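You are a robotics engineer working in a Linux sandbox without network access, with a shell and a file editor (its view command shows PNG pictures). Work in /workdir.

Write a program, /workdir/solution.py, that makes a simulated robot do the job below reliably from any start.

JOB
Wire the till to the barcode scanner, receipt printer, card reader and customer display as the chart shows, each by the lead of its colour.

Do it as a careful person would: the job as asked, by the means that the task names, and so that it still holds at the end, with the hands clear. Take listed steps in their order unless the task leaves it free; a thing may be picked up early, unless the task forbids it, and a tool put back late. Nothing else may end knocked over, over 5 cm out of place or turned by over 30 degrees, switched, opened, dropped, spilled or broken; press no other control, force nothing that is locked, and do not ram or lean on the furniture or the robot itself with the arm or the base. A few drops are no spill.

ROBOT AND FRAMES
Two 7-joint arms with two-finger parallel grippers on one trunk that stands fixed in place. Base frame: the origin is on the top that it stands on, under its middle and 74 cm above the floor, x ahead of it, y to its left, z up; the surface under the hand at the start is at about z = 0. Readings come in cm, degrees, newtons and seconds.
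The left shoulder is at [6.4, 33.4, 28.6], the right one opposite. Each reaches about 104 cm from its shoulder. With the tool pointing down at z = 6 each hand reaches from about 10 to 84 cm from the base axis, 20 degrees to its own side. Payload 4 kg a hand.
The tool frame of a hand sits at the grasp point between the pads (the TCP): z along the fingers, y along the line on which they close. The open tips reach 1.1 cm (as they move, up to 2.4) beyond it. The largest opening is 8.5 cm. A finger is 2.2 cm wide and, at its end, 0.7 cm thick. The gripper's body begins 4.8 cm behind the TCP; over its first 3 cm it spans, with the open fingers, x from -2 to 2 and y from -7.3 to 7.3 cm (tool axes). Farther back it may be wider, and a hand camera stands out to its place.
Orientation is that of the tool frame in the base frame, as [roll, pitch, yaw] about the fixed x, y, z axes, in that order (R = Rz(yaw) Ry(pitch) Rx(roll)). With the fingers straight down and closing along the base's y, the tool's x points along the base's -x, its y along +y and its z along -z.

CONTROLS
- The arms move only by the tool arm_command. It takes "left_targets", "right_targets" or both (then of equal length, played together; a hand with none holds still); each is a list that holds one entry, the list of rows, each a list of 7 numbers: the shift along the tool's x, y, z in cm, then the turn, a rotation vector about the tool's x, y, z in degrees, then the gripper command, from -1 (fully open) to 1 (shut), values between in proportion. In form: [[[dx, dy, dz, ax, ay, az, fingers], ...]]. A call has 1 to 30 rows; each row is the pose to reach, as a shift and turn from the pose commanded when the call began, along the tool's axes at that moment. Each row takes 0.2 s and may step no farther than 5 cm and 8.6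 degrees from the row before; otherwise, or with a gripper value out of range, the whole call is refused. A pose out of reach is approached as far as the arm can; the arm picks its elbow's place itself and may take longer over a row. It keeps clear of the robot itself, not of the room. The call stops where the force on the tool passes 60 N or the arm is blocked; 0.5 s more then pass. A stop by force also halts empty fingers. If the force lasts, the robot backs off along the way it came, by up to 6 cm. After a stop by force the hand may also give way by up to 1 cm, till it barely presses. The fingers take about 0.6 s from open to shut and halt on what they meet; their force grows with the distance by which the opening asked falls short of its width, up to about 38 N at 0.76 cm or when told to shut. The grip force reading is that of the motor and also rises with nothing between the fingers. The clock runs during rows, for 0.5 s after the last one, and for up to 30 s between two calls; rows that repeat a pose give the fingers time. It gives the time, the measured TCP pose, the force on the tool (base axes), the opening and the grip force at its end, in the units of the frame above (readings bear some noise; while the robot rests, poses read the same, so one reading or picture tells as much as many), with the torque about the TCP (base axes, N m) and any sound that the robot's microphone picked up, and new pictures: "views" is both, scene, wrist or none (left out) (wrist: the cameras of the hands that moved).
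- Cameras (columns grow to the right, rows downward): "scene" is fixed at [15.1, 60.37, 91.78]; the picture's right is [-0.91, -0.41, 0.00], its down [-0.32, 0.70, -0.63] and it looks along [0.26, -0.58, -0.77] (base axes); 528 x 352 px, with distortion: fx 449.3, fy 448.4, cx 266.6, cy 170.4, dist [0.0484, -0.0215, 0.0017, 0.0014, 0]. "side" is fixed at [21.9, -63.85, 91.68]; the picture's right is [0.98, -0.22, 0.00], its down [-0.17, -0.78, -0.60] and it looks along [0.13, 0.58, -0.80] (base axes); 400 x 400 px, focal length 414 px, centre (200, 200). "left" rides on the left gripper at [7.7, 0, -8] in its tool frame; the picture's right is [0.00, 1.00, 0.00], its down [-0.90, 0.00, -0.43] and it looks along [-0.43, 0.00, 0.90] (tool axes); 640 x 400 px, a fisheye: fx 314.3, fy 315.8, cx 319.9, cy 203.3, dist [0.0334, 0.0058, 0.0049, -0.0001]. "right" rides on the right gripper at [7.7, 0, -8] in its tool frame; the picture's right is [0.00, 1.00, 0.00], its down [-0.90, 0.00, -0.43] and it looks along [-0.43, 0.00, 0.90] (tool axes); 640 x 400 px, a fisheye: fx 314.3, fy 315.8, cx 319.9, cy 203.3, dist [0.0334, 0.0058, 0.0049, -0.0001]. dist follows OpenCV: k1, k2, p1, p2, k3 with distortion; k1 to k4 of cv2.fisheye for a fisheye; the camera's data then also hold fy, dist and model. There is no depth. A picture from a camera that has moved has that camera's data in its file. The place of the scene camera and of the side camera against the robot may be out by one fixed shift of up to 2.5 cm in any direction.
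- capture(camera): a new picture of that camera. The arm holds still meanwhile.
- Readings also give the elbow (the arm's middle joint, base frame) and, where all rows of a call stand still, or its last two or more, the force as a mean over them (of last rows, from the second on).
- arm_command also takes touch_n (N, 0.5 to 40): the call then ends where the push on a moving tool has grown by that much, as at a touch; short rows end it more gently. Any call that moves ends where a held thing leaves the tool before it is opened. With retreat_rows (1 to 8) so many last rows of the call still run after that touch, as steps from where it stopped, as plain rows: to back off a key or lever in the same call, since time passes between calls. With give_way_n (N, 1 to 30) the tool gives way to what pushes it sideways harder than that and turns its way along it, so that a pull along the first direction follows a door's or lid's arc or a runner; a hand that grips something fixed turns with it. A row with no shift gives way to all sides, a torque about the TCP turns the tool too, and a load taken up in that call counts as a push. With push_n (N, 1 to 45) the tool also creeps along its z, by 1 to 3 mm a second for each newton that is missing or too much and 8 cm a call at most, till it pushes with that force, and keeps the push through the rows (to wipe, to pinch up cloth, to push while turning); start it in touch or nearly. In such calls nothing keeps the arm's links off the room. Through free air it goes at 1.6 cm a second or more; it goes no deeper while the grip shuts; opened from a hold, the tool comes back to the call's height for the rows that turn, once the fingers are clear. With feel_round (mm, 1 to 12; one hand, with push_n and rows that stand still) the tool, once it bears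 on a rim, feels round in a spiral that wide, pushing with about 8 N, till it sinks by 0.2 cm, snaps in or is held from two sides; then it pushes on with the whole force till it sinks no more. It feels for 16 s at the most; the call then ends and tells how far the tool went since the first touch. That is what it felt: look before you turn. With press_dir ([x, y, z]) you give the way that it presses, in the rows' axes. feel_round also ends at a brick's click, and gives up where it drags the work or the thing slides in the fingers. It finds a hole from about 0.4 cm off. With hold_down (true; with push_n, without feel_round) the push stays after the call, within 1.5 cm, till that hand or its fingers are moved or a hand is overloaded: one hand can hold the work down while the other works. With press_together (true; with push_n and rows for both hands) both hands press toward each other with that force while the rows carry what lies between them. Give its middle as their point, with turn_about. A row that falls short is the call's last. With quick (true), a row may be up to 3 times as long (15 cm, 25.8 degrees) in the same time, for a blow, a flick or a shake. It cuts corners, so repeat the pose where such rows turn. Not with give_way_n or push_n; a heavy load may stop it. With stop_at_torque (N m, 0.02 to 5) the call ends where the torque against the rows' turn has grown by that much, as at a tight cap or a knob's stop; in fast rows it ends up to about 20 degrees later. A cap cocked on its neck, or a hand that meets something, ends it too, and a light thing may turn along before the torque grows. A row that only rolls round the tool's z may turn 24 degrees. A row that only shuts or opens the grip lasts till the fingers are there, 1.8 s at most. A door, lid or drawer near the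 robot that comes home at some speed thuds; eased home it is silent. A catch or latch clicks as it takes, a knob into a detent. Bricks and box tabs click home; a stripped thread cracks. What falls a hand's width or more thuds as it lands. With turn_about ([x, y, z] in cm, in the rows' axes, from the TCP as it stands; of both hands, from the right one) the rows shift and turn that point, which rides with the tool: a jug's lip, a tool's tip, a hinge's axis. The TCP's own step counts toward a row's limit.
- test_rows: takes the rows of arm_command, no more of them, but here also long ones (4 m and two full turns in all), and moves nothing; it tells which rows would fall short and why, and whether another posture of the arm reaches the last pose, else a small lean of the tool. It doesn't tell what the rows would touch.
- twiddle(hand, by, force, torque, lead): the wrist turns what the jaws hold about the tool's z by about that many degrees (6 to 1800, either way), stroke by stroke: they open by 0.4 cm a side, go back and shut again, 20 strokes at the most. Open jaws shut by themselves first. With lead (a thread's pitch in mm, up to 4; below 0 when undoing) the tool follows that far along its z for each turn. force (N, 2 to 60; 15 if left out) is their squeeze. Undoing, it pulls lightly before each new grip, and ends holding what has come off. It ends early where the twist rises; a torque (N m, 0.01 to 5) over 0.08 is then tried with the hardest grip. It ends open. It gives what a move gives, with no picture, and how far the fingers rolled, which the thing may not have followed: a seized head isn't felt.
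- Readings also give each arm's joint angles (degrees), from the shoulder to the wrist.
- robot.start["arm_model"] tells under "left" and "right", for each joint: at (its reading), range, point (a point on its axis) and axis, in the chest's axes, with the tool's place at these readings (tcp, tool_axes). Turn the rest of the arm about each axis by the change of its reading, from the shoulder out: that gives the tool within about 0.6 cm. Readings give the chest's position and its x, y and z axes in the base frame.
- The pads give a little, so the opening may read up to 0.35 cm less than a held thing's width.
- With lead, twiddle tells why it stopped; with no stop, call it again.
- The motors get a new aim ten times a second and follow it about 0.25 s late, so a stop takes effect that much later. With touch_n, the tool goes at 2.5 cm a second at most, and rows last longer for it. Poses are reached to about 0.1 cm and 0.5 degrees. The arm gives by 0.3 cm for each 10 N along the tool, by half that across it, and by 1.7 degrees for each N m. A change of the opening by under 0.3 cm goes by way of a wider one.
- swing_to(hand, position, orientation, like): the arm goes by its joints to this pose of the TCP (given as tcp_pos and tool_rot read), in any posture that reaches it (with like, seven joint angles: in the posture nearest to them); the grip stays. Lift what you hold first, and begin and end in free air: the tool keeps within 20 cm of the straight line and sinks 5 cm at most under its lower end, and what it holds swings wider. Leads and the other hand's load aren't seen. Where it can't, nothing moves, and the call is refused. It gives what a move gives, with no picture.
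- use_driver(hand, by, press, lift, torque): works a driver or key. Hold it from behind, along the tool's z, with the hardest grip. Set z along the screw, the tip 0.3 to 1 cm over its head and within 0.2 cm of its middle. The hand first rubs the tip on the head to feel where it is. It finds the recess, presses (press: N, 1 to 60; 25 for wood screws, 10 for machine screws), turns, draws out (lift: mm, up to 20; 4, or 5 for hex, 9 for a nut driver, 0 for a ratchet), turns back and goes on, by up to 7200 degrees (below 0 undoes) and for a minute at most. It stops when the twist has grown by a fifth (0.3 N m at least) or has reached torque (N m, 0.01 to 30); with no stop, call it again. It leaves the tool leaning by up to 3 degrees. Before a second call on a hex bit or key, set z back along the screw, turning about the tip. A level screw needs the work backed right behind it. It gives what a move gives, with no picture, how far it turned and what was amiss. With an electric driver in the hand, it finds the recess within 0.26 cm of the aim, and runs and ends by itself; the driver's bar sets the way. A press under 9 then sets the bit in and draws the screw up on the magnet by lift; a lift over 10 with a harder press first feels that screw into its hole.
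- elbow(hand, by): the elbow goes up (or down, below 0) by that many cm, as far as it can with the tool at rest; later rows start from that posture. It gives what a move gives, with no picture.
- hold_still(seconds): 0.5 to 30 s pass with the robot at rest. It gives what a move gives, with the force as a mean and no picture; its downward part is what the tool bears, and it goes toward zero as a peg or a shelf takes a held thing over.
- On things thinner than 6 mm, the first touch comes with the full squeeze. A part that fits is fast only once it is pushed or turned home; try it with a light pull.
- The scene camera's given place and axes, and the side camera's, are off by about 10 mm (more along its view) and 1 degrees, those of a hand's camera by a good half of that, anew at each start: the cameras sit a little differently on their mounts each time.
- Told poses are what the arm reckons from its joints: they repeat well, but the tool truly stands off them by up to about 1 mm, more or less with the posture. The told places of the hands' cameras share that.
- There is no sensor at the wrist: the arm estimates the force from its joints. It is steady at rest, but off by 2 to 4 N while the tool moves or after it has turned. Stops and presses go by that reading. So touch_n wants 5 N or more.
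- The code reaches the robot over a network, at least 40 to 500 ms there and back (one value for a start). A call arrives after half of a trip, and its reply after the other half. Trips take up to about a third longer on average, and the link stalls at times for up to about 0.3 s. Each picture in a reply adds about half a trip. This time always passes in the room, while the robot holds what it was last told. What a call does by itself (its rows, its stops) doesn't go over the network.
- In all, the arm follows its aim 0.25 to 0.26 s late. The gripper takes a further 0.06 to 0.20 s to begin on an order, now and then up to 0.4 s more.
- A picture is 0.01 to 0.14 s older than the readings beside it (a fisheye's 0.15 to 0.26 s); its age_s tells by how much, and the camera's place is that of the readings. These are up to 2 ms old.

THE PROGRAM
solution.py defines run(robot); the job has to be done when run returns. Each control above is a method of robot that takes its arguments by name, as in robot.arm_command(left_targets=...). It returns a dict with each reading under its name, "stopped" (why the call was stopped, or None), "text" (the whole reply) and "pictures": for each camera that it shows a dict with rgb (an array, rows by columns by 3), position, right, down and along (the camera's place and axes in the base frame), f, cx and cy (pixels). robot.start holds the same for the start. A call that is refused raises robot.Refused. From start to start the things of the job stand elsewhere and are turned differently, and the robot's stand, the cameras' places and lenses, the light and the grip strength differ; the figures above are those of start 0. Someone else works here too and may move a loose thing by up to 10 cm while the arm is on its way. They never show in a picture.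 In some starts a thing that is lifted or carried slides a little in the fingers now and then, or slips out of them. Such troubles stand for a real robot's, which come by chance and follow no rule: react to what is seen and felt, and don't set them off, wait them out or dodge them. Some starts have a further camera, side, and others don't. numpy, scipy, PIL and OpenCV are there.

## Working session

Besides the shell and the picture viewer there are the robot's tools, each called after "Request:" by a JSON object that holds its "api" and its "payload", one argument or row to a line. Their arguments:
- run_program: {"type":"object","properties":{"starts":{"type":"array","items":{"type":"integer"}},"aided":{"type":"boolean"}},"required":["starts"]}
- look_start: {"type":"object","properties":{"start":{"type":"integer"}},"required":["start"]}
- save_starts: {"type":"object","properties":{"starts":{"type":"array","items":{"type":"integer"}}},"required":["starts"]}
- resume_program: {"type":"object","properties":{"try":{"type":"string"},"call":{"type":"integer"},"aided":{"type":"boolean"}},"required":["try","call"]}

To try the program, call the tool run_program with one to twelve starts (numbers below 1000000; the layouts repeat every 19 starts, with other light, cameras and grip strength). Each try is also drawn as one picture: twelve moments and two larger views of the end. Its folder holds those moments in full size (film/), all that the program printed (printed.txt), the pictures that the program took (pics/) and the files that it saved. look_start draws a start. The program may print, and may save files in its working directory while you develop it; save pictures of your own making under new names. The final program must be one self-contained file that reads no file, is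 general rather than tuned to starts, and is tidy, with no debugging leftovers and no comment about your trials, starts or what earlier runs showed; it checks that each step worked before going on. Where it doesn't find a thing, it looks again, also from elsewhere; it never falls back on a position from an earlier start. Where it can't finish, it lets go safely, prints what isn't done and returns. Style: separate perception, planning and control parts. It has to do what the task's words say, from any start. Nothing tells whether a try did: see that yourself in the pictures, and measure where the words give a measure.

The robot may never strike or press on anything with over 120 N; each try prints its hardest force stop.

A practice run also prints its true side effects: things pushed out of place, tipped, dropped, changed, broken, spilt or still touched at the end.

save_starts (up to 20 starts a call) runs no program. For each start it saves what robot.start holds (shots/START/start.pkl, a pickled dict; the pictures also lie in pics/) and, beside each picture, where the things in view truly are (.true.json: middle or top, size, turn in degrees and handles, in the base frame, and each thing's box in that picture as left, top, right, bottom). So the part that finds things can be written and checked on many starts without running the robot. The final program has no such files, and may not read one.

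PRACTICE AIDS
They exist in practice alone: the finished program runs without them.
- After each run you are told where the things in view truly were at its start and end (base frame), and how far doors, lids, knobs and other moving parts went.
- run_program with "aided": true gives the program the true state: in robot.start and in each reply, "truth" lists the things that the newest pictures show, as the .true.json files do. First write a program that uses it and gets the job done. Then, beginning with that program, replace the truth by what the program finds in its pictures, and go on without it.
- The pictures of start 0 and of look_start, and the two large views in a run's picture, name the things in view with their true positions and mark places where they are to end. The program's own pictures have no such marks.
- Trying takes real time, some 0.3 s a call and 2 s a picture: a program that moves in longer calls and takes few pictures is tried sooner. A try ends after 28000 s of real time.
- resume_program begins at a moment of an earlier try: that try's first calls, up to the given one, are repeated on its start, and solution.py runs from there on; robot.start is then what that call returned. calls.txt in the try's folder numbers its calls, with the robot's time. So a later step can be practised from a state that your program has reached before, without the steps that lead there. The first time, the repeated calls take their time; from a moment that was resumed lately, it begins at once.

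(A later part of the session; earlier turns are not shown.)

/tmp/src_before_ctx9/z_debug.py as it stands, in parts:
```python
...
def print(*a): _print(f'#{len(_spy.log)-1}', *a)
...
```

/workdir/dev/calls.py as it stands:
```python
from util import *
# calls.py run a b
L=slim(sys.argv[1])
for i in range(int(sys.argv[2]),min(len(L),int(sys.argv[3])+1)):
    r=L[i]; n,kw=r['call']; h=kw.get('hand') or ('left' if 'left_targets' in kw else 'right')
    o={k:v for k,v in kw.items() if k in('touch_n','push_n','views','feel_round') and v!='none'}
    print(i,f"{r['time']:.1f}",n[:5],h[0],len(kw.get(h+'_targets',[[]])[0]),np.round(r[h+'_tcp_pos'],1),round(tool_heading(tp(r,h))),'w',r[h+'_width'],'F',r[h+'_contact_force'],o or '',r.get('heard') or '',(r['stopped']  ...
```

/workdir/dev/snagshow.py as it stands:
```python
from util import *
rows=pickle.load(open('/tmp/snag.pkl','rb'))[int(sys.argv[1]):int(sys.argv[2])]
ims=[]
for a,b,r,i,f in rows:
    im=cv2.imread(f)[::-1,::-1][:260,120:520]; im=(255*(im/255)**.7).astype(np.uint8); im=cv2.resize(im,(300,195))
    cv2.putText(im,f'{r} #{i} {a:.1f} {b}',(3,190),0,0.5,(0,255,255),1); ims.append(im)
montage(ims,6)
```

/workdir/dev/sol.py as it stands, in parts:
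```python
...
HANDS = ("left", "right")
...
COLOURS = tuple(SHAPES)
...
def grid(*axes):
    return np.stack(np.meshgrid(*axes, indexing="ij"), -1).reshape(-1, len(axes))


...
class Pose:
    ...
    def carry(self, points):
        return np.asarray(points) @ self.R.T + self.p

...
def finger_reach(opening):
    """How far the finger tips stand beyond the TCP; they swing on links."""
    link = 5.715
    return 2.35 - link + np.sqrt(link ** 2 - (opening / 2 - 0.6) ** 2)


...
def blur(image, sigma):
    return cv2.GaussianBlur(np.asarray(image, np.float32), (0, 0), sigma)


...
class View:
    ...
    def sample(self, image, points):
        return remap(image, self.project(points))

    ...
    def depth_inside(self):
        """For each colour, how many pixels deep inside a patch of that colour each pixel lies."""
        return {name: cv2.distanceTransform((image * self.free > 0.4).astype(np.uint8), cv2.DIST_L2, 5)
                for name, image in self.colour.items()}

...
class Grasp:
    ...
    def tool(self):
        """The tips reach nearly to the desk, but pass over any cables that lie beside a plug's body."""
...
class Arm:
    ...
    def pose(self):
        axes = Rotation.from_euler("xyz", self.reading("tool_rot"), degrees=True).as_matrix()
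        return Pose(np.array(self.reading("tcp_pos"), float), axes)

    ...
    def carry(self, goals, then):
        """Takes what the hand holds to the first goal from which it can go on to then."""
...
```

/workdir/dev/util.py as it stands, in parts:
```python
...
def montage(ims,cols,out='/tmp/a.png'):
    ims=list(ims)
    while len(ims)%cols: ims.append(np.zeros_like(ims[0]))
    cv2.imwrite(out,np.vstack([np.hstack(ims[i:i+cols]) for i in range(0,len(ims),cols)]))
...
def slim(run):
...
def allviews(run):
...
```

View /tmp/a.png

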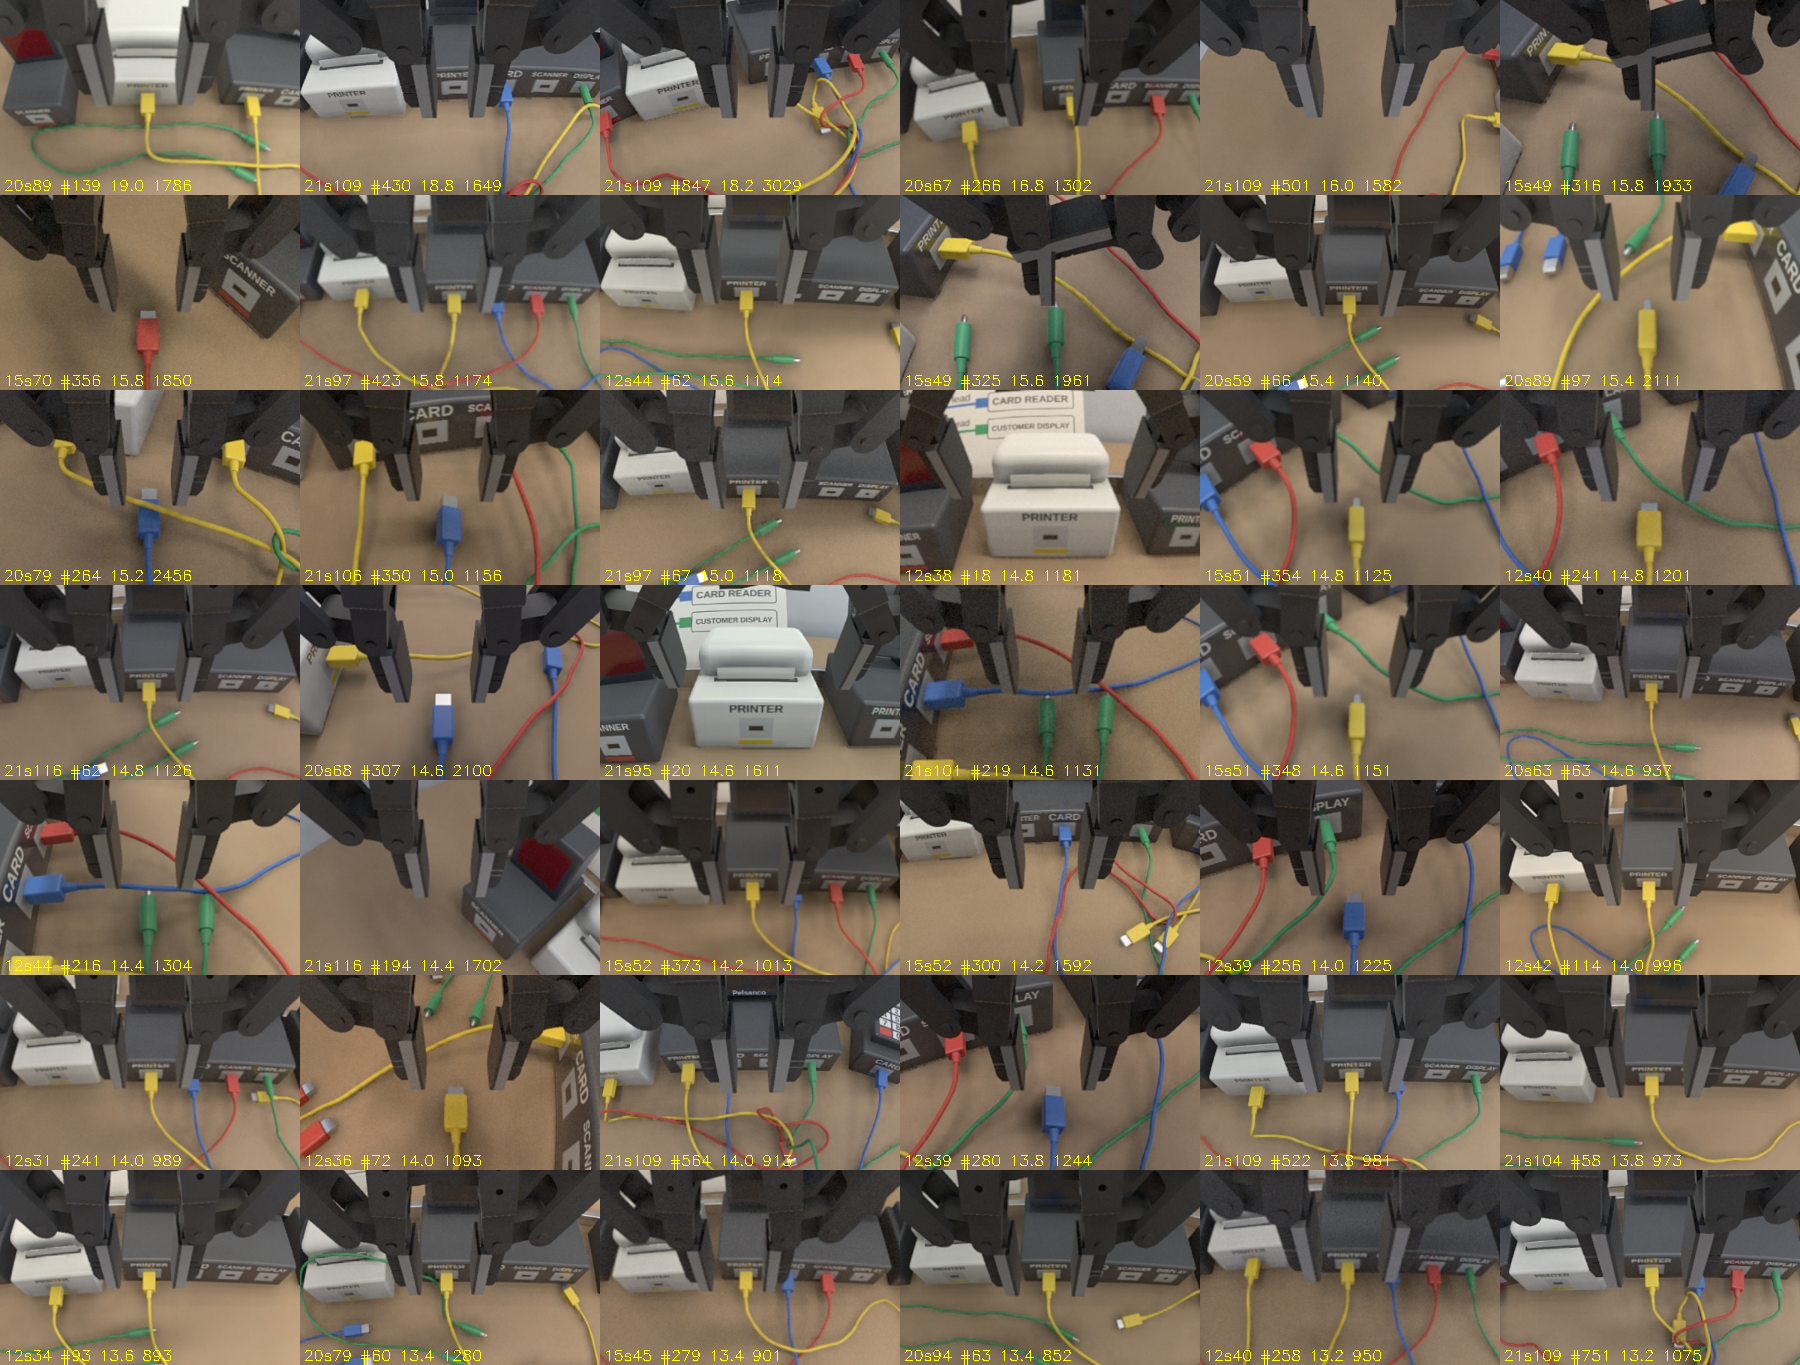

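```bash
cd /workdir && cat > dev/snag.py <<'EOF'
from util import *
rows=[]
for d in sorted(glob.glob('runs/01[2-9]_*')+glob.glob('runs/02*_*')):
    if not os.path.exists(d+'/slim.pkl'): continue
    run=d[5:8].lstrip('0')+'s'+d.split('start')[1]
    try: L,V=allviews(run)
    except Exception as e: print(run,e); continue
    for i,v in list(V.items()):
        if v.camera is None: continue
        if v.reply[v.hand+'_finger_force']<5 and v.tool.p[2]>7:
            half,tip=v.opening/2,finger_reach(v.opening)
            pts=np.concatenate([grid([1.1],s*(half+np.arange(0.25,0.6,0.05)),np.arange(tip-5.0,tip-0.3,0.05)) for s in (-1,1)])
            a=(v.sample(v.any_colour*(np.ptp(blur(v.rgb,1.0),axis=2)>25),v.tool.carry(pts))>0.7).sum()*0.0025
            thick=max(float(v.depth_inside[c].max()) for c in COLOURS)*(v.pose.p[2]-3)/314
            rows.append((a,round(thick,1),run,i,v.reply['pictures'][v.hand]['file']))
        del V[i]
rows.sort(reverse=True)
print(len(rows)); print([(round(float(a),2),float(b),r,i) for a,b,r,i,f in rows[:40]])
pickle.dump(rows,open('/tmp/snag.pkl','wb'))
EOF
timeout 550 python dev/snag.py; python dev/snagshow.py 0 24
```

```text
13s32 list index out of range
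16s49 list index out of range
2323
[(0.86, 1.8, '21s109', 327), (0.83, 1.7, '21s109', 323), (0.76, 1.8, '21s109', 331), (0.66, 0.7, '15s49', 188), (0.58, 0.9, '21s109', 339), (0.58, 0.7, '15s49', 236), (0.46, 1.5, '21s109', 325), (0.45, 0.8, '15s49', 622), (0.39, 1.0, '12s32', 464), (0.39, 0.8, '15s49', 644), (0.29, 1.7, '15s49', 483), (0.29, 0.9, '15s49', 195), (0.28, 1.4, '21s109', 321), (0.27, 1.0, '15s49', 332), (0.26, 1.0, '15s49', 323), (0.25, 0.8, '15s49', 229), (0.24, 1.5, '21s109', 329), (0.24, 1.5, '21s109', 333), (0.22, 0.9, '15s49', 605), (0.21, 0.8, '15s49', 334), (0.2, 1.7, '15s49', 447), (0.19, 0.8, '15s49', 548), (0.18, 0.9, '15s49', 568), (0.18, 0.9, '15s49', 433), (0.18, 0.9, '15s49', 583), (0.17, 1.0, '15s49', 385), (0.16, 0.8, '15s49', 307), (0.15, 0.9, '15s49', 570), (0.14, 0.9, '15s49', 435), (0.14, 1.0, '15s49', 305), (0.14, 1.0, '15s49', 393), (0.14, 0.9, '15s49', 408), (0.12, 0.8, '15s49', 114), (0.12, 1.0, '15s49', 360), (0.12, 0.9, '15s49', 555), (0.12, 0.9, '15s49', 537), (0.12, 1.0, '15s49', 373), (0.1, 0.9, '15s49', 546), (0.1, 0.8, '15s49', 121), (0.1, 1.0, '15s49', 290)]
```

View /tmp/a.png

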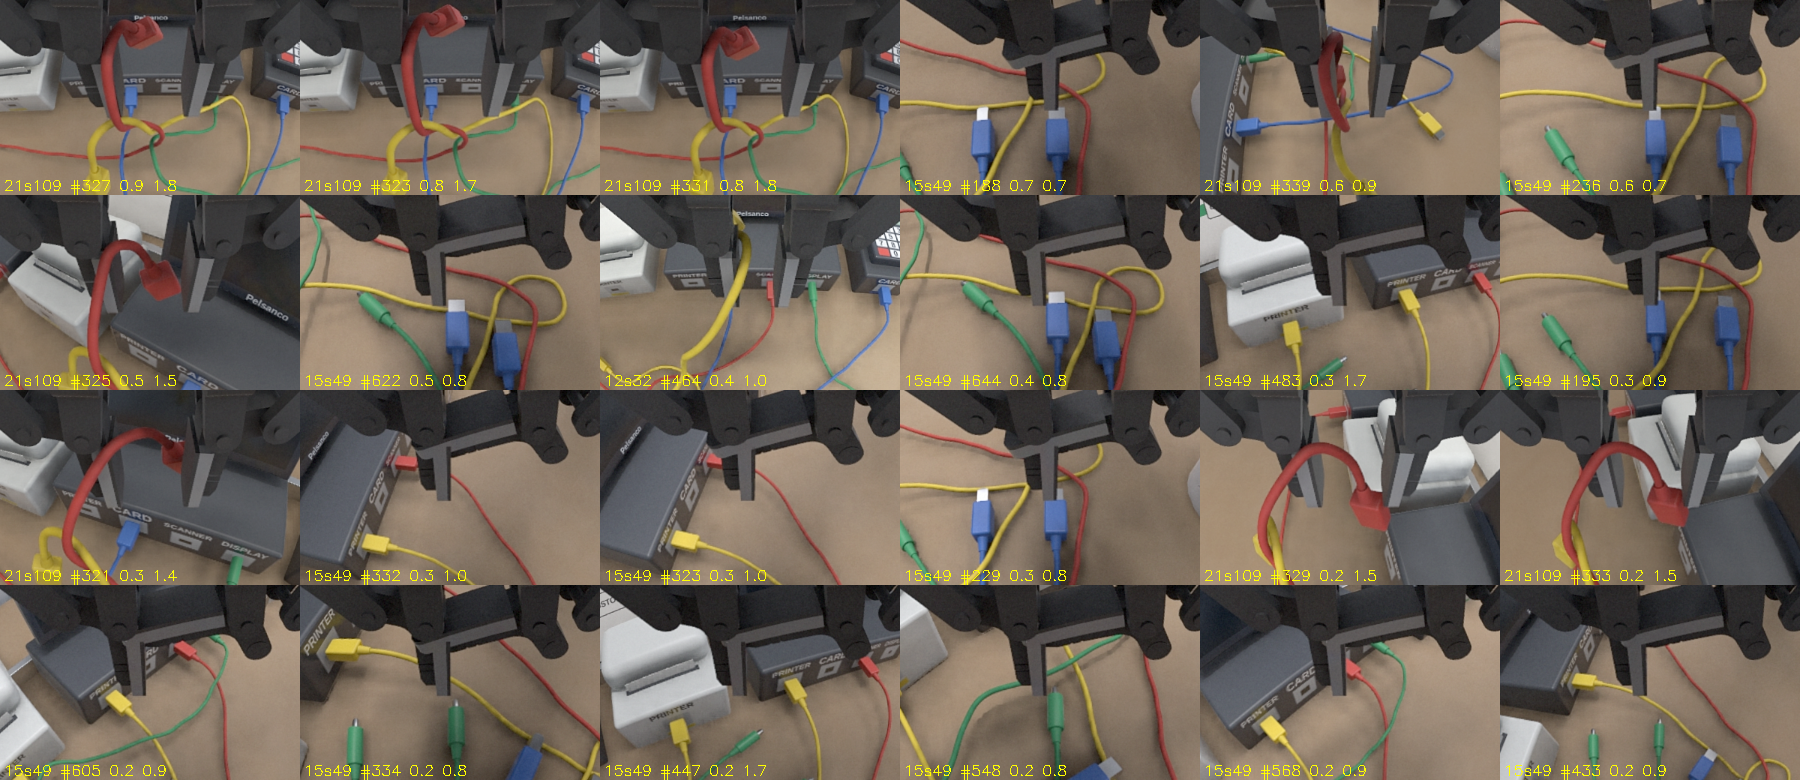

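```bash
cd /workdir && for f in runs/02[01]*/printed.txt; do if grep -q " pop" $f; then echo == $f; grep -B4 -A0 " pop" $f | grep -v "sight\|slip\|line up\|check\|^--" | cut -c1-130; fi; done | head -120
```

```text
== runs/020_start59/printed.txt
#220 search {'green'} [21.  6. 24.]
#220 ('green', 'device') [42.7 13.2  0.6] -144 0.66 ('left', 6.7)
#228   shift 1.58 [40.  26.1  2.4] [44.  26.9  2.4] left 0.95
#232   grip [ -6.  -12.1  34.6] 2.4 0.62 width 0.32
      #233 arm_command pop None
== runs/020_start68/printed.txt
#325 ('blue', 'device') [23.1 29.3  0.7] -83 0.94 ('right', 5.8)
#334   shift 0.14 [23.2 28.8  2.5] [17.6 31.1  2.5] right 0.97
#340   grip [ 0.6  0.  -0. ] 2.35 0.02 width 1.6
#346 ('blue', 'device') [17.6 31.7  0.7] -83 0.72 ('right', 3.5)
      #347 arm_command pop None
== runs/021_start101/printed.txt
#233   push {'push_n': 20.0} [ 0.19 -0.18 -0.04 -0.5   1.3   0.44] [-13.7, 9.3, -1.1] snap
#237 ('green', 'device') [36.7 26.1  0.6] -111 0.93 ('right', 5.1)
#245   grip [-1.3  0.   0. ] 2.8 0.34 width 1.2
      #249 swing_to pop None
      #250 swing_to pop None
== runs/021_start102/printed.txt
#476 ('yellow', 'device') [37.4  2.1  0.6] 89 0.95 ('left', 6.1)
#479   stale [(array([34.7,  5. ,  0.6]), 121, 0.91)]
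#479 ('yellow', 'device') [34.7  5.   0.6] 121 0.91 ('left', 5.4)
#487   grip [-1.  0.  0.] 2.45 0.7 width 1.71
      #488 arm_command pop None
== runs/021_start105/printed.txt
#51   push {'push_n': 20.0} [-0.19  0.01  0.06  0.41  1.3  -0.49] [-20.0, -2.5, 7.7] snap
#55 ('red', 'device') [36.1  8.9  0.6] -1 0.73 ('left', 5.6)
#63   grip [-1.3 -0.   0. ] 3.3 0.34 width 1.67
      #67 swing_to pop None
== runs/021_start109/printed.txt
#255 ('yellow', 'till') [34.7 20.8  0.6] 91 0.94 ('right', 5.1)
#259   aside 0.619 True
#259   shift 0.62 [31.6 16.7  2.4] [32.6 20.5  2.4] left 0.92
#270   grip [  -4.     3.2 -138. ] 2.4 0.5 width 0.33
      #271 arm_command pop stopped in row 3 (left hand): the force on the tool changed by as much as was asked; the commanded pose
#522 ('red', 'till') [39.  24.3  0.6] -167 0.84 ('left', 7.3)
#529   aside 1.028 True
#529   shift 1.03 [36.8 25.8  2.4] [30.8 13.1  2.4] left 0.79
#533   grip [ 1.8 -2.  81. ] 1.6 0.65 width 0.33
      #536 arm_command pop None
#572 ('red', 'device') [32.9 16.9  0.6] 154 0.95 ('left', 3.1)
#576   aside 2.315 True
#576   shift 2.32 [36.5 16.3  2.4] [31.2 10.4  2.4] left 0.94
#580   grip [-3.6 -0.9 42. ] 2.4 2.28 width 0.36
      #583 arm_command pop None
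      #584 arm_command None stopped in row 6 (left hand): the force on the tool changed by as much as was asked; the commanded pos
      #589 swing_to pop None
== runs/021_start116/printed.txt
#130   aside 0.7675999999999998 True
#130   shift 0.34 [52.5 27.7  2.4] [57.1 37.7  2.4] left 0.95
#140   grip [-11.7  -4.5  54.2] 2.4 0.0 width 0.32
#145 ('green', 'device') [46.4 31.1  0.6] -169 0.72 ('left', 7.2)
      #146 arm_command pop None
```

```bash
cd /workdir && cat > dev/multi.py <<'EOF'
from util import *
# multi.py cols scale run:call,call ...
cols=int(sys.argv[1]); sc=float(sys.argv[2]); ims=[]
for a in sys.argv[3:]:
    run,calls=a.split(':'); L=slim(run)
    for c in calls.split(','):
        rng=range(int(c.split('-')[0]),int(c.split('-')[-1])+1)
        for i in rng:
            for h,p in L[i]['pictures'].items():
                im=cv2.imread(p['file'])
                if h in HANDS: im=im[::-1,::-1]
                im=cv2.resize((255*(im/255)**.8).astype(np.uint8),(int(640*sc),int(400*sc)),interpolation=cv2.INTER_CUBIC if sc>1 else cv2.INTER_AREA)
                cv2.putText(im,f'{run} #{i} {h}',(5,18),0,0.6,(0,255,255),2); ims.append(im)
montage(ims,cols)
EOF
python dev/multi.py 3 0.9 21s101:238-252 21s102:480-493 21s105:56-68 21s116:130-149; python dev/calls.py 21s101 243 252 | cut -c1-110; python dev/calls.py 21s105 61 68 | cut -c1-110;  python dev/calls.py 21s116 139 148 | cut -c1-110; python dev/calls.py 20s68 339 349 | cut -c1-110
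```

```text
243 618.3 arm_c r 9 [37.3 27.2  2.8] -111 w 2.85 F [-0.4, -0.7, 0.9] {'touch_n': 10.0}  
244 619.8 arm_c r 1 [37.3 27.3  2.8] -111 w 1.2 F [-0.2, -0.6, 1.3]   
245 621.2 arm_c r 1 [37.3 27.3  2.8] -111 w 1.2 F [-0.5, 0.0, 1.2]   
246 623.3 arm_c r 5 [38.3 30.1  4. ] -111 w 1.2 F [-0.2, 1.0, 1.1]   
247 625.3 arm_c r 5 [38.4 30.1 12. ] -111 w 1.2 F [0.2, 0.4, -1.5]   
248 628.1 swing r 0 [33.6 22.4 13.6] -95 w 1.2 F [0.8, 1.2, -1.9]   
249 631.0 swing r 0 [23.7  7.  16.5] -63 w 1.2 F [1.9, 2.1, -4.2]  pop 
250 633.1 swing r 0 [18.8 -0.7 18. ] -47 w 1.2 F [-0.3, 0.6, -2.2]  pop 
251 634.5 arm_c r 2 [18.8 -0.7 18. ] -47 w 1.2 F [-0.9, 0.0, -2.8] {'views': 'wrist'}  
252 636.4 arm_c r 4 [14.3 -6.3 11. ] -46 w 1.2 F [-0.1, -1.6, -2.4]   
61 144.5 arm_c l 9 [34.8  8.8  2.9] 0 w 3.28 F [0.2, 0.8, 1.4] {'touch_n': 10.0}  
62 145.8 arm_c l 1 [34.8  8.9  2.9] 0 w 1.67 F [0.6, 0.2, 0.7]   
63 146.9 arm_c l 1 [34.8  8.9  2.9] 0 w 1.67 F [0.1, 0.3, 0.4]   
64 148.1 arm_c l 2 [34.8  8.9  4. ] 0 w 1.67 F [-1.9, 0.6, -0.9]   
65 149.7 arm_c l 4 [34.8  8.9 12.2] 0 w 1.67 F [0.1, -0.5, -4.0]   
66 152.0 swing l 0 [34.  19.1 14.1] 0 w 1.67 F [0.8, -1.6, -1.9]   
67 154.6 swing l 0 [33.3 29.4 16. ] -1 w 1.67 F [1.1, -0.2, -0.4]  pop 
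68 156.9 swing l 0 [32.5 39.7 18. ] -2 w 1.67 F [0.1, -0.8, -1.0]   
139 354.6 arm_c l 9 [52.5 27.7  2.4] -95 w 2.4 F [0.0, 0.5, 0.1] {'touch_n': 10.0}  
140 355.9 arm_c l 1 [52.6 27.7  2.4] -95 w 0.32 F [0.2, 0.1, 2.1]   
141 357.8 arm_c l 4 [52.7 30.6  3.6] -95 w 0.32 F [0.3, 0.5, 0.3] {'touch_n': 9.0}  
142 361.8 arm_c l 9 [57.2 37.5  4.4] -115 w 0.32 F [-1.4, -4.7, -1.4] {'touch_n': 9.0}  
143 363.6 arm_c l 6 [57.2 37.6  2.7] -114 w 0.32 F [1.0, -3.1, 1.9] {'touch_n': 8.0}  
144 365.5 arm_c l 1 [57.2 37.6  2.8] -115 w 1.52 F [0.7, 0.3, 1.5]   
145 366.6 arm_c l 2 [57.1 37.8  5.9] -115 w 1.52 F [2.9, -1.4, -1.9]   
146 369.2 arm_c l 4 [57.2 37.8 18.1] -115 w 1.52 F [0.7, 1.5, 1.3]  pop 
147 372.2 swing l 0 [42.5 30.3 18. ] -169 w 1.52 F [1.9, 0.9, 0.2]   
148 373.3 arm_c l 2 [42.5 30.3 18. ] -169 w 1.52 F [1.6, 0.8, 0.2] {'views': 'wrist'}  
339 794.4 arm_c r 1 [23.2 28.8  2.5] -83 w 1.6 F [0.3, -1.0, 0.2]   
340 795.8 arm_c r 1 [23.2 28.8  2.5] -83 w 1.6 F [0.3, -1.1, 0.2]   
341 797.1 arm_c r 2 [23.2 28.8  3.8] -83 w 1.6 F [0.0, 0.1, -0.5] {'touch_n': 9.0}  
342 798.9 arm_c r 2 [23.2 28.7  5.7] -83 w 1.6 F [0.8, 0.3, 0.1] {'touch_n': 9.0}  
343 801.9 arm_c r 7 [18.7 30.8  5.5] -83 w 1.6 F [5.9, 0.0, -1.0] {'touch_n': 9.0}  
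344 803.0 arm_c r 8 [18.6 30.8  5.4] -83 w 1.6 F [7.2, -0.4, -0.2] {'touch_n': 8.0}  
345 805.3 arm_c r 1 [18.9 30.8  5.3] -83 w 2.82 F [2.1, -2.0, -0.5]   
346 806.3 arm_c r 2 [18.5 30.8  6.5] -83 w 2.85 F [4.0, -2.7, -0.8]   
347 808.0 arm_c r 3 [18.3 30.9 18. ] -83 w 2.85 F [-0.4, 0.1, -1.2]  pop 
348 809.6 swing r 0 [18.1 27.7 18. ] -83 w 2.82 F [0.4, -0.3, 0.2]   
349 811.0 arm_c r 2 [18.1 27.7 18. ] -83 w 2.82 F [-0.3, 0.2, 0.1] {'views': 'wrist'}  
```

View /tmp/a.png

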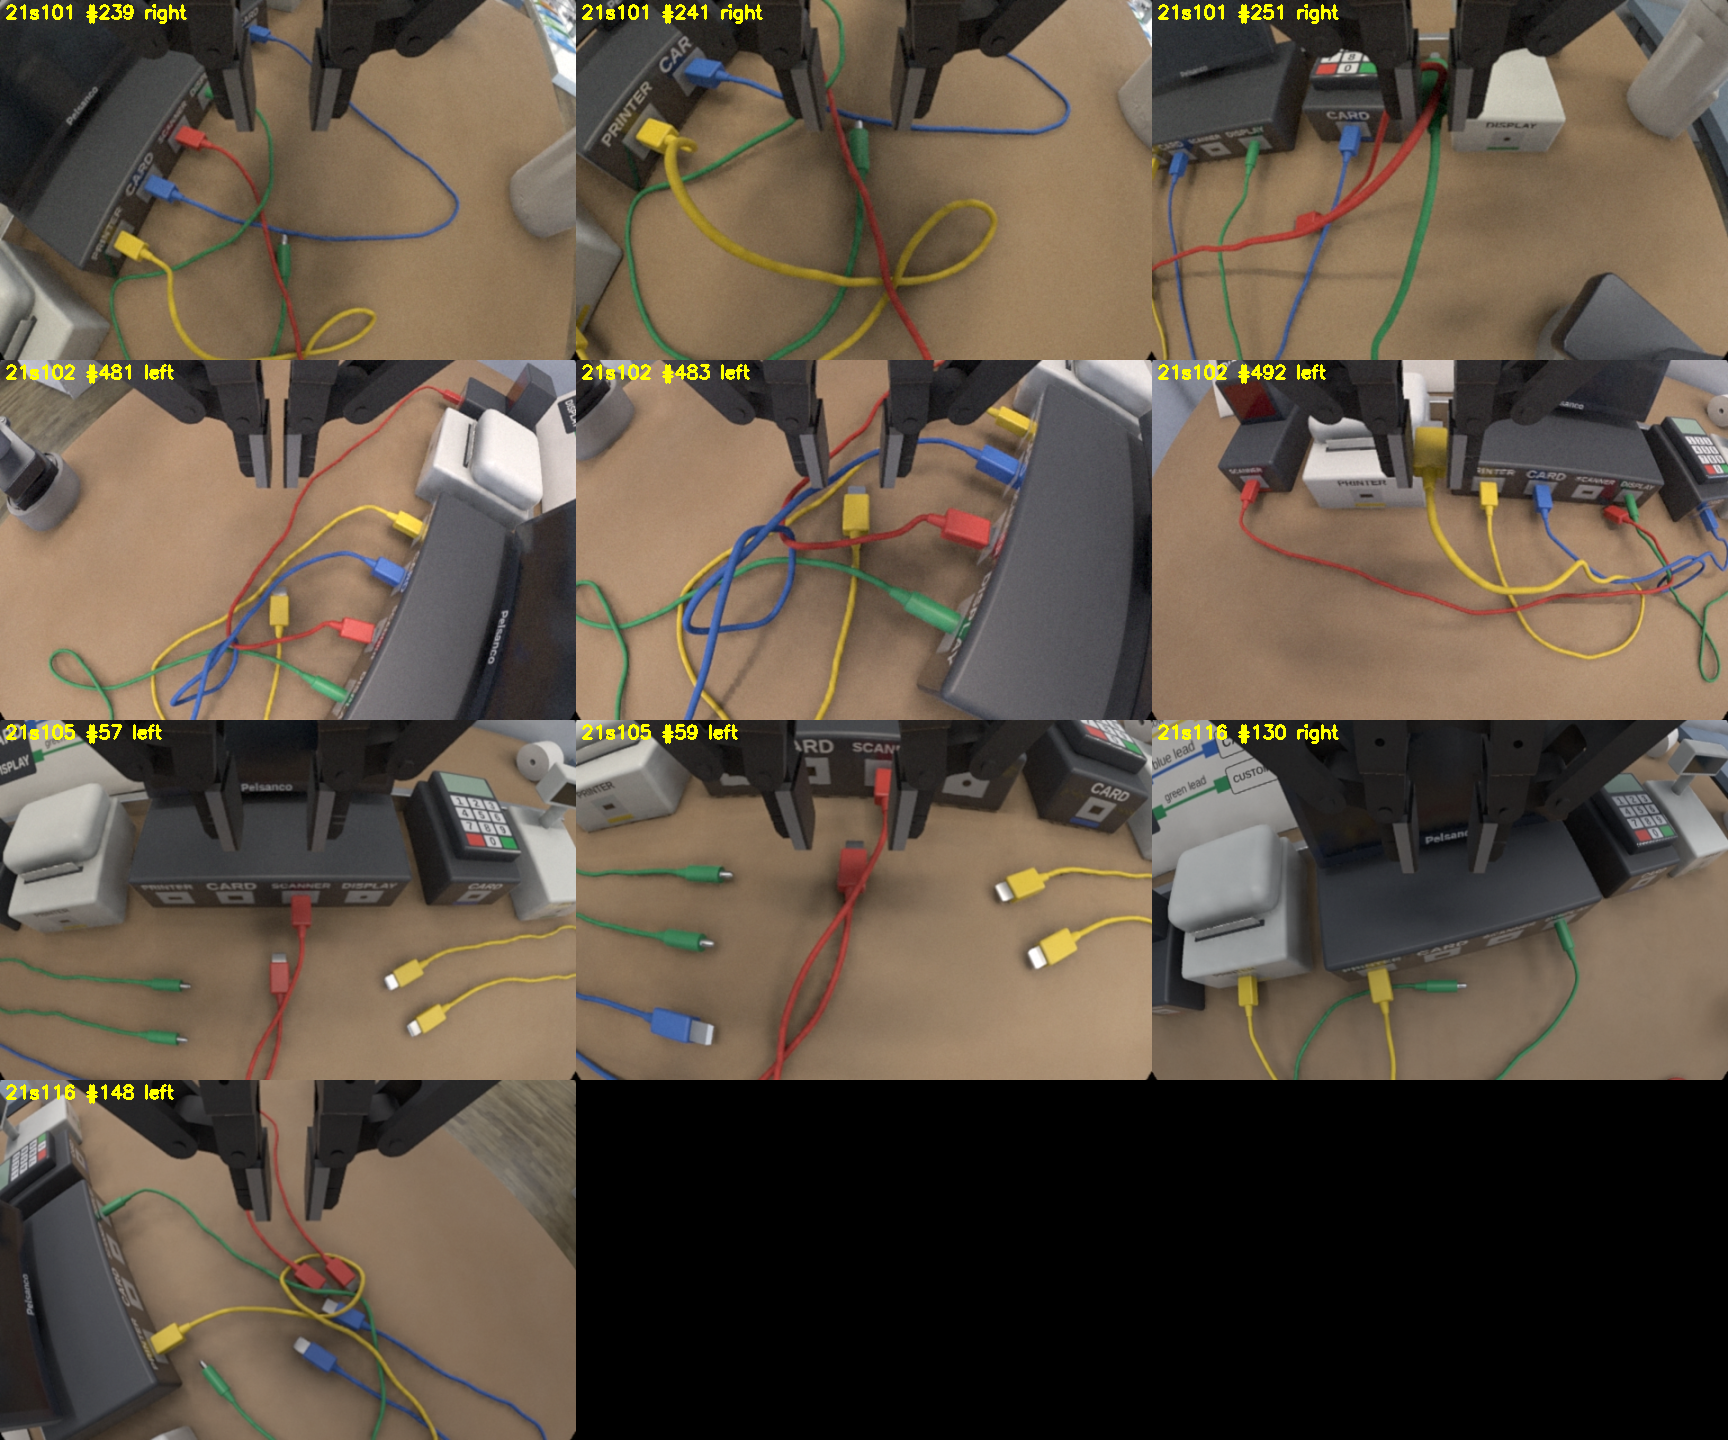

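```bash
cd /workdir && python dev/calls.py 21s102 483 490 | cut -c1-130; python dev/calls.py 20s59 229 236 | cut -c1-130; python dev/calls.py 21s109 531 538 | cut -c1-130;  python dev/calls.py 21s109 578 590 | cut -c1-130; cat dev/tplan.py | head -60; grep -n "CABLE_RADIUS =\|PAD_HALF =\|BOOT =\|LEAD_REACH\|NEARLY_TAUT\|def finger_reach" -A1 src/a_head.py
```

```text
483 1388.0 arm_c l 2 [35.1  4.4  8.5] 121 w 2.48 F [-3.7, 1.7, -2.3] {'views': 'wrist'}  
484 1389.9 arm_c l 3 [35.3  4.1  6.1] 121 w 2.48 F [-3.1, 2.7, -2.9]   
485 1392.6 arm_c l 9 [35.3  4.1  2.8] 121 w 2.48 F [0.0, 0.5, 1.4] {'touch_n': 10.0}  
486 1394.0 arm_c l 1 [35.4  4.1  2.9] 121 w 1.71 F [0.0, 0.3, 3.0]   
487 1395.8 arm_c l 1 [35.4  4.1  2.9] 121 w 1.71 F [0.4, 0.3, 3.1]   
488 1398.1 arm_c l 5 [36.8  1.6  4. ] 121 w 1.71 F [-2.6, -0.3, -0.3]  pop 
489 1400.0 arm_c l 4 [36.9  1.6 12.1] 121 w 1.71 F [0.4, 1.4, -2.3]   
490 1406.3 swing l 0 [34.9 18.3 16.6] 32 w 1.71 F [0.2, -0.9, 1.9]   
229 594.5 swing l 0 [40.  26.1 18. ] -108 w 1.56 F [0.2, -1.6, 0.2]   
230 596.5 arm_c l 7 [40.  26.   5.7] -108 w 2.45 F [-0.6, -0.9, -0.5]   
231 599.0 arm_c l 9 [40.1 26.1  2.4] -108 w 2.45 F [0.8, 0.1, 1.9] {'touch_n': 10.0}  
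232 600.0 arm_c l 1 [40.1 26.1  2.4] -108 w 0.32 F [0.8, -0.2, 0.6]   
233 601.9 arm_c l 4 [41.  29.   3.6] -109 w 0.32 F [0.4, 0.1, -0.6] {'touch_n': 9.0} pop 
234 604.7 arm_c l 10 [44.  26.9  4.4] -168 w 0.32 F [-0.1, -0.3, 0.6] {'touch_n': 9.0}  
235 606.5 arm_c l 6 [44.  26.9  2.5] -168 w 0.32 F [0.8, -0.1, 0.7] {'touch_n': 8.0}  
236 608.1 arm_c l 1 [44.  26.8  2.5] -168 w 1.45 F [0.1, -0.3, 0.6]   
531 1490.9 arm_c l 7 [36.8 25.7  5.7] -86 w 1.59 F [6.7, 2.7, -2.9]   
532 1493.5 arm_c l 9 [36.9 25.8  2.4] -86 w 1.56 F [-1.3, -1.0, 0.4] {'touch_n': 10.0}  
533 1494.7 arm_c l 1 [36.8 25.8  2.4] -86 w 0.33 F [-2.2, -0.5, -0.4]   
534 1496.0 arm_c l 2 [36.9 25.7  3.6] -85 w 0.33 F [0.4, 0.2, 0.0] {'touch_n': 9.0}  
535 1498.3 arm_c l 4 [36.8 25.9  7.5] -85 w 0.33 F [0.2, -0.3, -0.9] {'touch_n': 9.0}  
536 1504.7 arm_c l 15 [30.8 13.1  7.3] -121 w 0.33 F [2.7, 1.2, -0.6] {'touch_n': 9.0} pop 
537 1507.7 arm_c l 10 [30.8 13.1  2.8] -121 w 0.33 F [-0.9, -0.3, 1.5] {'touch_n': 8.0}  stopped in row 10 (left hand): the force 
538 1509.1 arm_c l 1 [30.8 13.1  2.8] -121 w 1.53 F [-2.0, -0.7, 2.3]   
578 1637.5 arm_c l 7 [36.5 16.3  5.7] -162 w 2.4 F [-0.2, 0.0, 0.5]   
579 1640.0 arm_c l 9 [36.6 16.3  2.7] -162 w 2.43 F [0.7, 0.3, 6.7] {'touch_n': 10.0}  
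580 1641.2 arm_c l 1 [36.8 16.2  2.8] -162 w 0.36 F [2.2, -2.0, 6.1]   
581 1643.2 arm_c l 3 [39.2 17.5  3.3] -162 w 0.33 F [-1.6, -0.5, -0.9] {'touch_n': 9.0}  
582 1645.0 arm_c l 3 [39.5 17.2  5.6] -162 w 0.33 F [0.4, -0.3, -1.2] {'touch_n': 9.0}  
583 1650.1 arm_c l 11 [31.2 10.4  5.3] -127 w 0.33 F [1.1, 0.6, 2.1] {'touch_n': 9.0} pop 
584 1652.3 arm_c l 7 [31.3 10.4  3. ] -127 w 0.33 F [-1.4, 0.1, 1.4] {'touch_n': 8.0}  stopped in row 6 (left hand): the force on 
585 1653.5 arm_c l 1 [31.3 10.4  2.8] -127 w 1.53 F [-0.5, 0.3, -0.8]   
586 1654.7 arm_c l 2 [31.2 10.4  6.2] -127 w 1.53 F [-0.5, 0.9, -2.8]   
587 1656.2 arm_c l 3 [31.3 10.5 18. ] -127 w 1.53 F [-0.2, -0.1, -3.1]   
588 1658.4 swing l 0 [29.9 20.  20.4] -110 w 1.53 F [0.6, -1.2, -1.4]   
589 1660.9 swing l 0 [28.4 29.5 22.8] -94 w 1.35 F [-1.8, -0.3, -0.8]  pop 
590 1663.0 swing l 0 [26.9 39.  25.3] -78 w 1.56 F [-1.5, -1.7, -0.1]   
from util import *
from tdet import true_plugs
# tplan.py run calls... : what would be planned for each plug shown in those views
def bench_for(L,V,upto=22):
    b=Bench()
    for i,v in V.items():
        if 0<i<=upto: b.note_sockets(v)
    assert b.work_out_wiring(0.1); return b
def set_filled(b,L,i):
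    b.filled=set()
    for r in L[:i+1]:
        for c,p,t in true_plugs(r):
            if abs(p[2]-2.8)<0.15 and abs(t["tilt"]-90)<3 and min(np.linalg.norm(p-r[h+'_tcp_pos']) for h in HANDS)>5:
                port=min([(c,TILL),(c,DEVICE)],key=lambda q:np.linalg.norm(b.ports[q].p-p))
                if np.linalg.norm(b.ports[port].p-p)<3: b.filled.add(port)
def draw_grasp(im,v,g,col,k=1.5):
    for s in(-1,1):
        q=g.frame.carry([(x,s*y,0.3) for x,y in((-1.1,g.opening/2),(1.1,g.opening/2),(1.1,g.opening/2+.75),(-1.1,g.opening/2+.75))])
        cv2.polylines(im,[((v.project(q)+0.5)*k*16-8).astype(np.int32)],True,col,1,cv2.LINE_AA,4)
def draw_plug(im,v,p,col,k=1.5):
    for part in plug_parts(p.shape):
        cv2.polylines(im,[cv2.convexHull(((v.project(p.pose.carry(part))+0.5)*k*16-8).astype(np.int32))],True,col,1,cv2.LINE_AA,4)
if __name__=='__main__':
    ims=[]
    for arg in sys.argv[1:]:
        run,ids=arg.split(':'); L,V=allviews(run); b=bench_for(L,V)
        for i in map(int,ids.split(',')):
            v=V[i]; set_filled(b,L,i); b.plugs=[]; b.note_plugs(v,True)
            now={h:np.array(L[i][h+'_joint angles']) for h in HANDS}
            p=min(b.plugs,key=lambda p:np.linalg.norm(p.pose.p-v.tool.carry([4,0,17])))
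            port=b.open_ports(p.colour)[-1]; t=time.time()
            task=assign(plugging_route(p,b.ports[port]),now); g=task and direct_grasp(b,[v],p)
            m=None if g else plan_manoeuvre(b,p,b.ports[port],now)
            print(run,i,port,p.pose.p.round(1),round(p.score,2),task and task.hand,'direct' if g else '',g and (p.pose.local(g.frame.p)[0].round(2),round(g.opening,2),round(g.crowding,2)),m and ('shift' if m.grasp else 'rake',round(m.cost,2),m.grasp and p.pose.local(m.grasp.frame.p)[0].round(1),m.task.hand,m.route[-1].p.round(1)),round(time.time()-t,1))
            im=cv2.resize((255*(v.rgb[...,::-1]/255)**.8).astype(np.uint8),None,fx=1.5,fy=1.5,interpolation=cv2.INTER_CUBIC)
            if g: draw_grasp(im,v,g,(255,255,255))
            if m:
                if m.grasp: draw_grasp(im,v,m.grasp,(255,255,0))
                draw_plug(im,v,m.result,(255,0,255))
            im=im[::-1,::-1][180:,250:710].copy(); cv2.putText(im,f'{run}#{i}',(5,18),0,0.6,(0,255,255),2); ims.append(im)
    montage(ims,4)
44:BOOT = (1.1, 0.42, 0.26)        # strain relief: length, radius at the body and at the cable
45:CABLE_RADIUS = 0.2
46:LEAD_REACH = 45.0               # how far apart the two plugs of a lead may be taken
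47:NEARLY_TAUT = 53.0              # how much of a lead can be drawn straight without a pull on its plugs
48-SOCKET_HEIGHT = 2.8
--
56:PAD_HALF = 1.1
57-
--
135:def finger_reach(opening):
136-    """How far the finger tips stand beyond the TCP; they swing on links."""
```

```bash
cd /workdir && grep -v "survey\|sight\|slip \|line up\|push \|snap" runs/021_start102/printed.txt | cut -c1-150 | sed -n 10,125p
```

```text
#39 ('green', 'till') [34.5 13.3  0.6] -69 0.94 ('right', 4.0)
#49   grip [-0.3  0.   0. ] 2.8 0.0 width 1.21
#63   check ('green', 'till') [-0.01 -0.04 -0.5 ]
#63 ('green', 'device') [30.4 10.8  0.6] -61 0.65 ('right', 4.0)
#67   shift 0.1 [31.   9.7  2.6] [34.6 11.6  2.6] right 0.65
#73   grip [1.2 0.  0. ] 2.8 0.07 width 1.15
#79 ('green', 'device') [34.  12.7  0.6] -61 0.72 ('right', 3.4)
#82   stale [(array([33.9, 12.4,  0.6]), -31, 0.84)]
#82 ('green', 'device') [33.9 12.4  0.6] -31 0.84 ('right', 2.8)
#90   grip [-0.1  0.   0. ] 1.95 0.31 width 1.15
#105   check ('green', 'device') [0.13 0.02 0.66]
#105 ('red', 'till') [21.9  8.5  0.6] 119 0.92 ('left', 6.9)
#116   grip [-0.3  0.   0. ] 3.3 0.0 width 1.71
#130   check ('red', 'till') [-0.13  0.04  0.63]
#130 ('red', 'device') [16.2  7.3  0.6] 106 0.93 ('left', 14.3)
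#140   grip [-0.3  0.  -0. ] 3.3 0.0 width 1.71
#157   check ('red', 'device') [-0.17  0.04 -0.53]
#157 ('blue', 'till') [20.2 18.5  0.7] -98 0.95 ('right', 4.6)
#170   grip [-0.4  0.  -0. ] 3.2 0.07 width 1.61
#184   check ('blue', 'till') [-0.06  0.02  0.44]
#184 ('blue', 'device') [26.2 17.9  0.7] -96 0.91 ('right', 4.0)
#192   grip [-1.3  0.   0. ] 3.2 0.07 width 1.61
#207   check ('blue', 'device') [ 0.02  0.07 -1.06]
#207 ('yellow', 'till') [29.   9.1  0.6] 88 0.93 ('left', 6.1)
#217   shift 0.14 [29.4 10.6  2.5] [32.6 15.7  2.5] left 0.93
#223   grip [1.8 0.  0. ] 2.45 0.05 width 1.71
#229 ('yellow', 'till') [32.5 13.9  0.6] 87 0.72 ('left', 3.5)
#238   grip [-0.4 -0.   0. ] 3.3 0.0 width 1.71
#252   check ('yellow', 'till') [-0.08  0.05  0.05]
#252 ('yellow', 'device') [35.2  6.8  0.6] 124 0.85 ('left', 6.2)
#256   aside 1.4069999999999998 True
#256   shift 0.34 [38.8 -4.6  2.4] [ 34.7 -14.8   2.4] left 0.92
      #259 arm_command None stopped in row 6 (left hand): the force on the tool changed by as much as was asked; the commanded pose now lies on the ro
#259   SETBACK the left fingers came down on something
#260 ('yellow', 'device') [35.1  7.   0.6] 128 0.94 ('left', 5.6)
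#264   aside 1.3590000000000002 True
#264   shift 1.05 [34.7  7.5  2.8] [29.7 13.8  2.8] left 0.92
      #267 arm_command None stopped in row 8 (left hand): the force on the tool changed by as much as was asked; the commanded pose now lies on the ro
#267   SETBACK the left fingers came down on something
#268 ('yellow', 'device') [35.1  7.   0.6] 128 0.93 ('left', 4.4)
#272   aside 2.071 True
#272   shift 1.34 [38.7 -4.5  2.4] [ 31.6 -12.9   2.4] left 0.93
      #275 arm_command None stopped in row 7 (left hand): the force on the tool changed by as much as was asked; the commanded pose now lies on the ro
#275   SETBACK the left fingers came down on something
#276 ('yellow', 'device') [35.3  7.3  0.6] 126 0.93 ('left', 5.4)
#280   aside 2.071 True
#280   shift 1.4 [35.7  6.7  2.8] [32.2 11.6  2.8] left 0.93
#285   grip [-0.6 -0.   0. ] 2.45 1.46 width 1.71
      #286 arm_command None stopped in row 4 (left hand): the force on the tool changed by as much as was asked; the commanded pose now lies on the ro
#289   SETBACK the yellow lead is caught
#292 search {'yellow'} [33. 10. 24.]
#292 ('yellow', 'device') [37.9  7.4  0.5] 110 0.92 ('left', 5.8)
#294   shift 0.12 [37.3  8.9  2.5] [28.8 15.9  2.5] left 0.93
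#299   grip [1.8 0.  0. ] 2.8 0.1 width 1.67
      #301 arm_command None stopped in row 3 (left hand): the held thing left the tool; the commanded pose is now the measured one
#304   SETBACK the yellow lead is caught
#307 search {'yellow'} [33. 10. 24.]
#310 search {'yellow'} [33. 32. 24.]
#310 ('yellow', 'device') [41.3  8.6  0.5] 92 0.89 ('left', 6.8)
#315   aside 2.5972 True
#315   shift 0.32 [39.4 -3.4  2.4] [ 32.2 -15.4   2.4] left 0.87
      #318 arm_command None stopped in row 7 (left hand): the force on the tool changed by as much as was asked; the commanded pose now lies on the ro
#318   SETBACK the left fingers came down on something
#319 ('yellow', 'device') [41.3  8.6  0.6] 92 0.88 ('left', 5.2)
#323   aside 2.8971999999999998 True
#323   shift 0.52 [37.4 -6.3  2.4] [ 37.  -14.2   2.4] left 0.87
#327   grip [-14.6   4.5 -45.7] 2.4 0.24 width 0.37
#332 ('yellow', 'device') [30.4 -0.3  0.6] 132 0.72 ('left', 6.0)
#335   stale []
#344 search {'yellow'} [33. 10. 24.]
#344 ('yellow', 'device') [42.3  0.2  0.5] 89 0.79 ('left', 6.7)
#353   aside 3.6148 True
#353   shift 3.47 [ 36.3 -18.4   2.4] [ 29.3 -22.3   2.4] left 0.94
#357   grip [-18.6   6.2 -61.3] 1.6 3.12 width 0.0
#357   SETBACK the fingers missed the yellow lead
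#359 ('yellow', 'device') [42.1 -0.4  0.6] 95 0.7 ('left', 5.4)
#363   aside 3.838 True
#363   rake 3.79 [41.3 -7.2  2.6] [34.3 -7.2  2.6] right 0.94
#370   SETBACK the right hand was held up on its way
#373 ('yellow', 'device') [41.9  0.1  0.6] 99 0.8 ('left', 6.4)
#381   aside 5.190799999999999 True
#381   shift 3.49 [ 37.3 -17.4   2.4] [ 36.5 -21.3   2.4] left 0.94
#385   grip [-17.6   5.4 -33.4] 1.6 3.17 width 0.0
#385   SETBACK the fingers missed the yellow lead
#387 ('yellow', 'device') [42.1 -0.5  0.6] 94 0.65 ('left', 5.1)
#391   aside 5.39 True
#391   shift 4.3 [ 35.4 -17.7   2.4] [ 25.7 -12.5   2.4] right 0.95
#399   grip [ -18.1    7.5 -120.4] 1.6 3.94 width 0.0
#399   SETBACK the fingers missed the yellow lead
#401 ('yellow', 'device') [42.  -0.5  0.6] 98 0.76 ('left', 6.5)
#409   stale []
#409   aside 5.6928 False
#409   rake 5.69 [41.3 -7.4  2.6] [34.3 -7.4  2.6] left 0.95
#411   SETBACK the left hand was held up on its way
#416 search {'yellow'} [33. 10. 24.]
#416 ('yellow', 'device') [42.4  1.2  0.5] 91 0.88 ('left', 6.2)
#420   stale []
#420   aside 4.989999999999999 False
#420   rake 4.99 [41.4 -6.3  2.6] [34.4 -6.3  2.6] left 0.95
      #423 arm_command None stopped in row 5 (left hand): the force on the tool changed by as much as was asked; the commanded pose now lies on the ro
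#426 ('yellow', 'device') [37.4  1.   0.6] 92 0.95 ('left', 6.2)
#429   stale [(array([42.4,  1.3,  0.6]), 88, 0.89)]
#429 ('yellow', 'device') [42.4  1.3  0.6] 88 0.89 ('left', 4.9)
#433   stale []
#433   aside 6.29 False
#433   rake 6.29 [41.4 -6.1  2.6] [34.4 -6.1  2.6] left 0.95
      #437 arm_command None stopped in row 5 (left hand): the force on the tool changed by as much as was asked; the commanded pose now lies on the ro
#440 ('yellow', 'device') [37.4  1.2  0.6] 91 0.95 ('left', 6.2)
#443   stale [(array([42.4,  1.4,  0.6]), 87, 0.91)]
#443 ('yellow', 'device') [42.4  1.4  0.6] 87 0.91 ('left', 4.9)
#447   aside 5.640000000000001 True
#447   shift 5.34 [ 37.  -17.1   2.4] [ 34.2 -22.4   2.4] left 0.95
#451   grip [-18.5   5.1 -48. ] 1.6 3.98 width 0.0
#451   SETBACK the fingers missed the yellow lead
#453 ('yellow', 'device') [41.7  1.7  0.6] 102 0.48 ('left', 5.5)
#457   stale []
```

```bash
cd /workdir && python dev/multi.py 3 0.9 21s102:205-265,290-316,353
```

```text
(no output)
```

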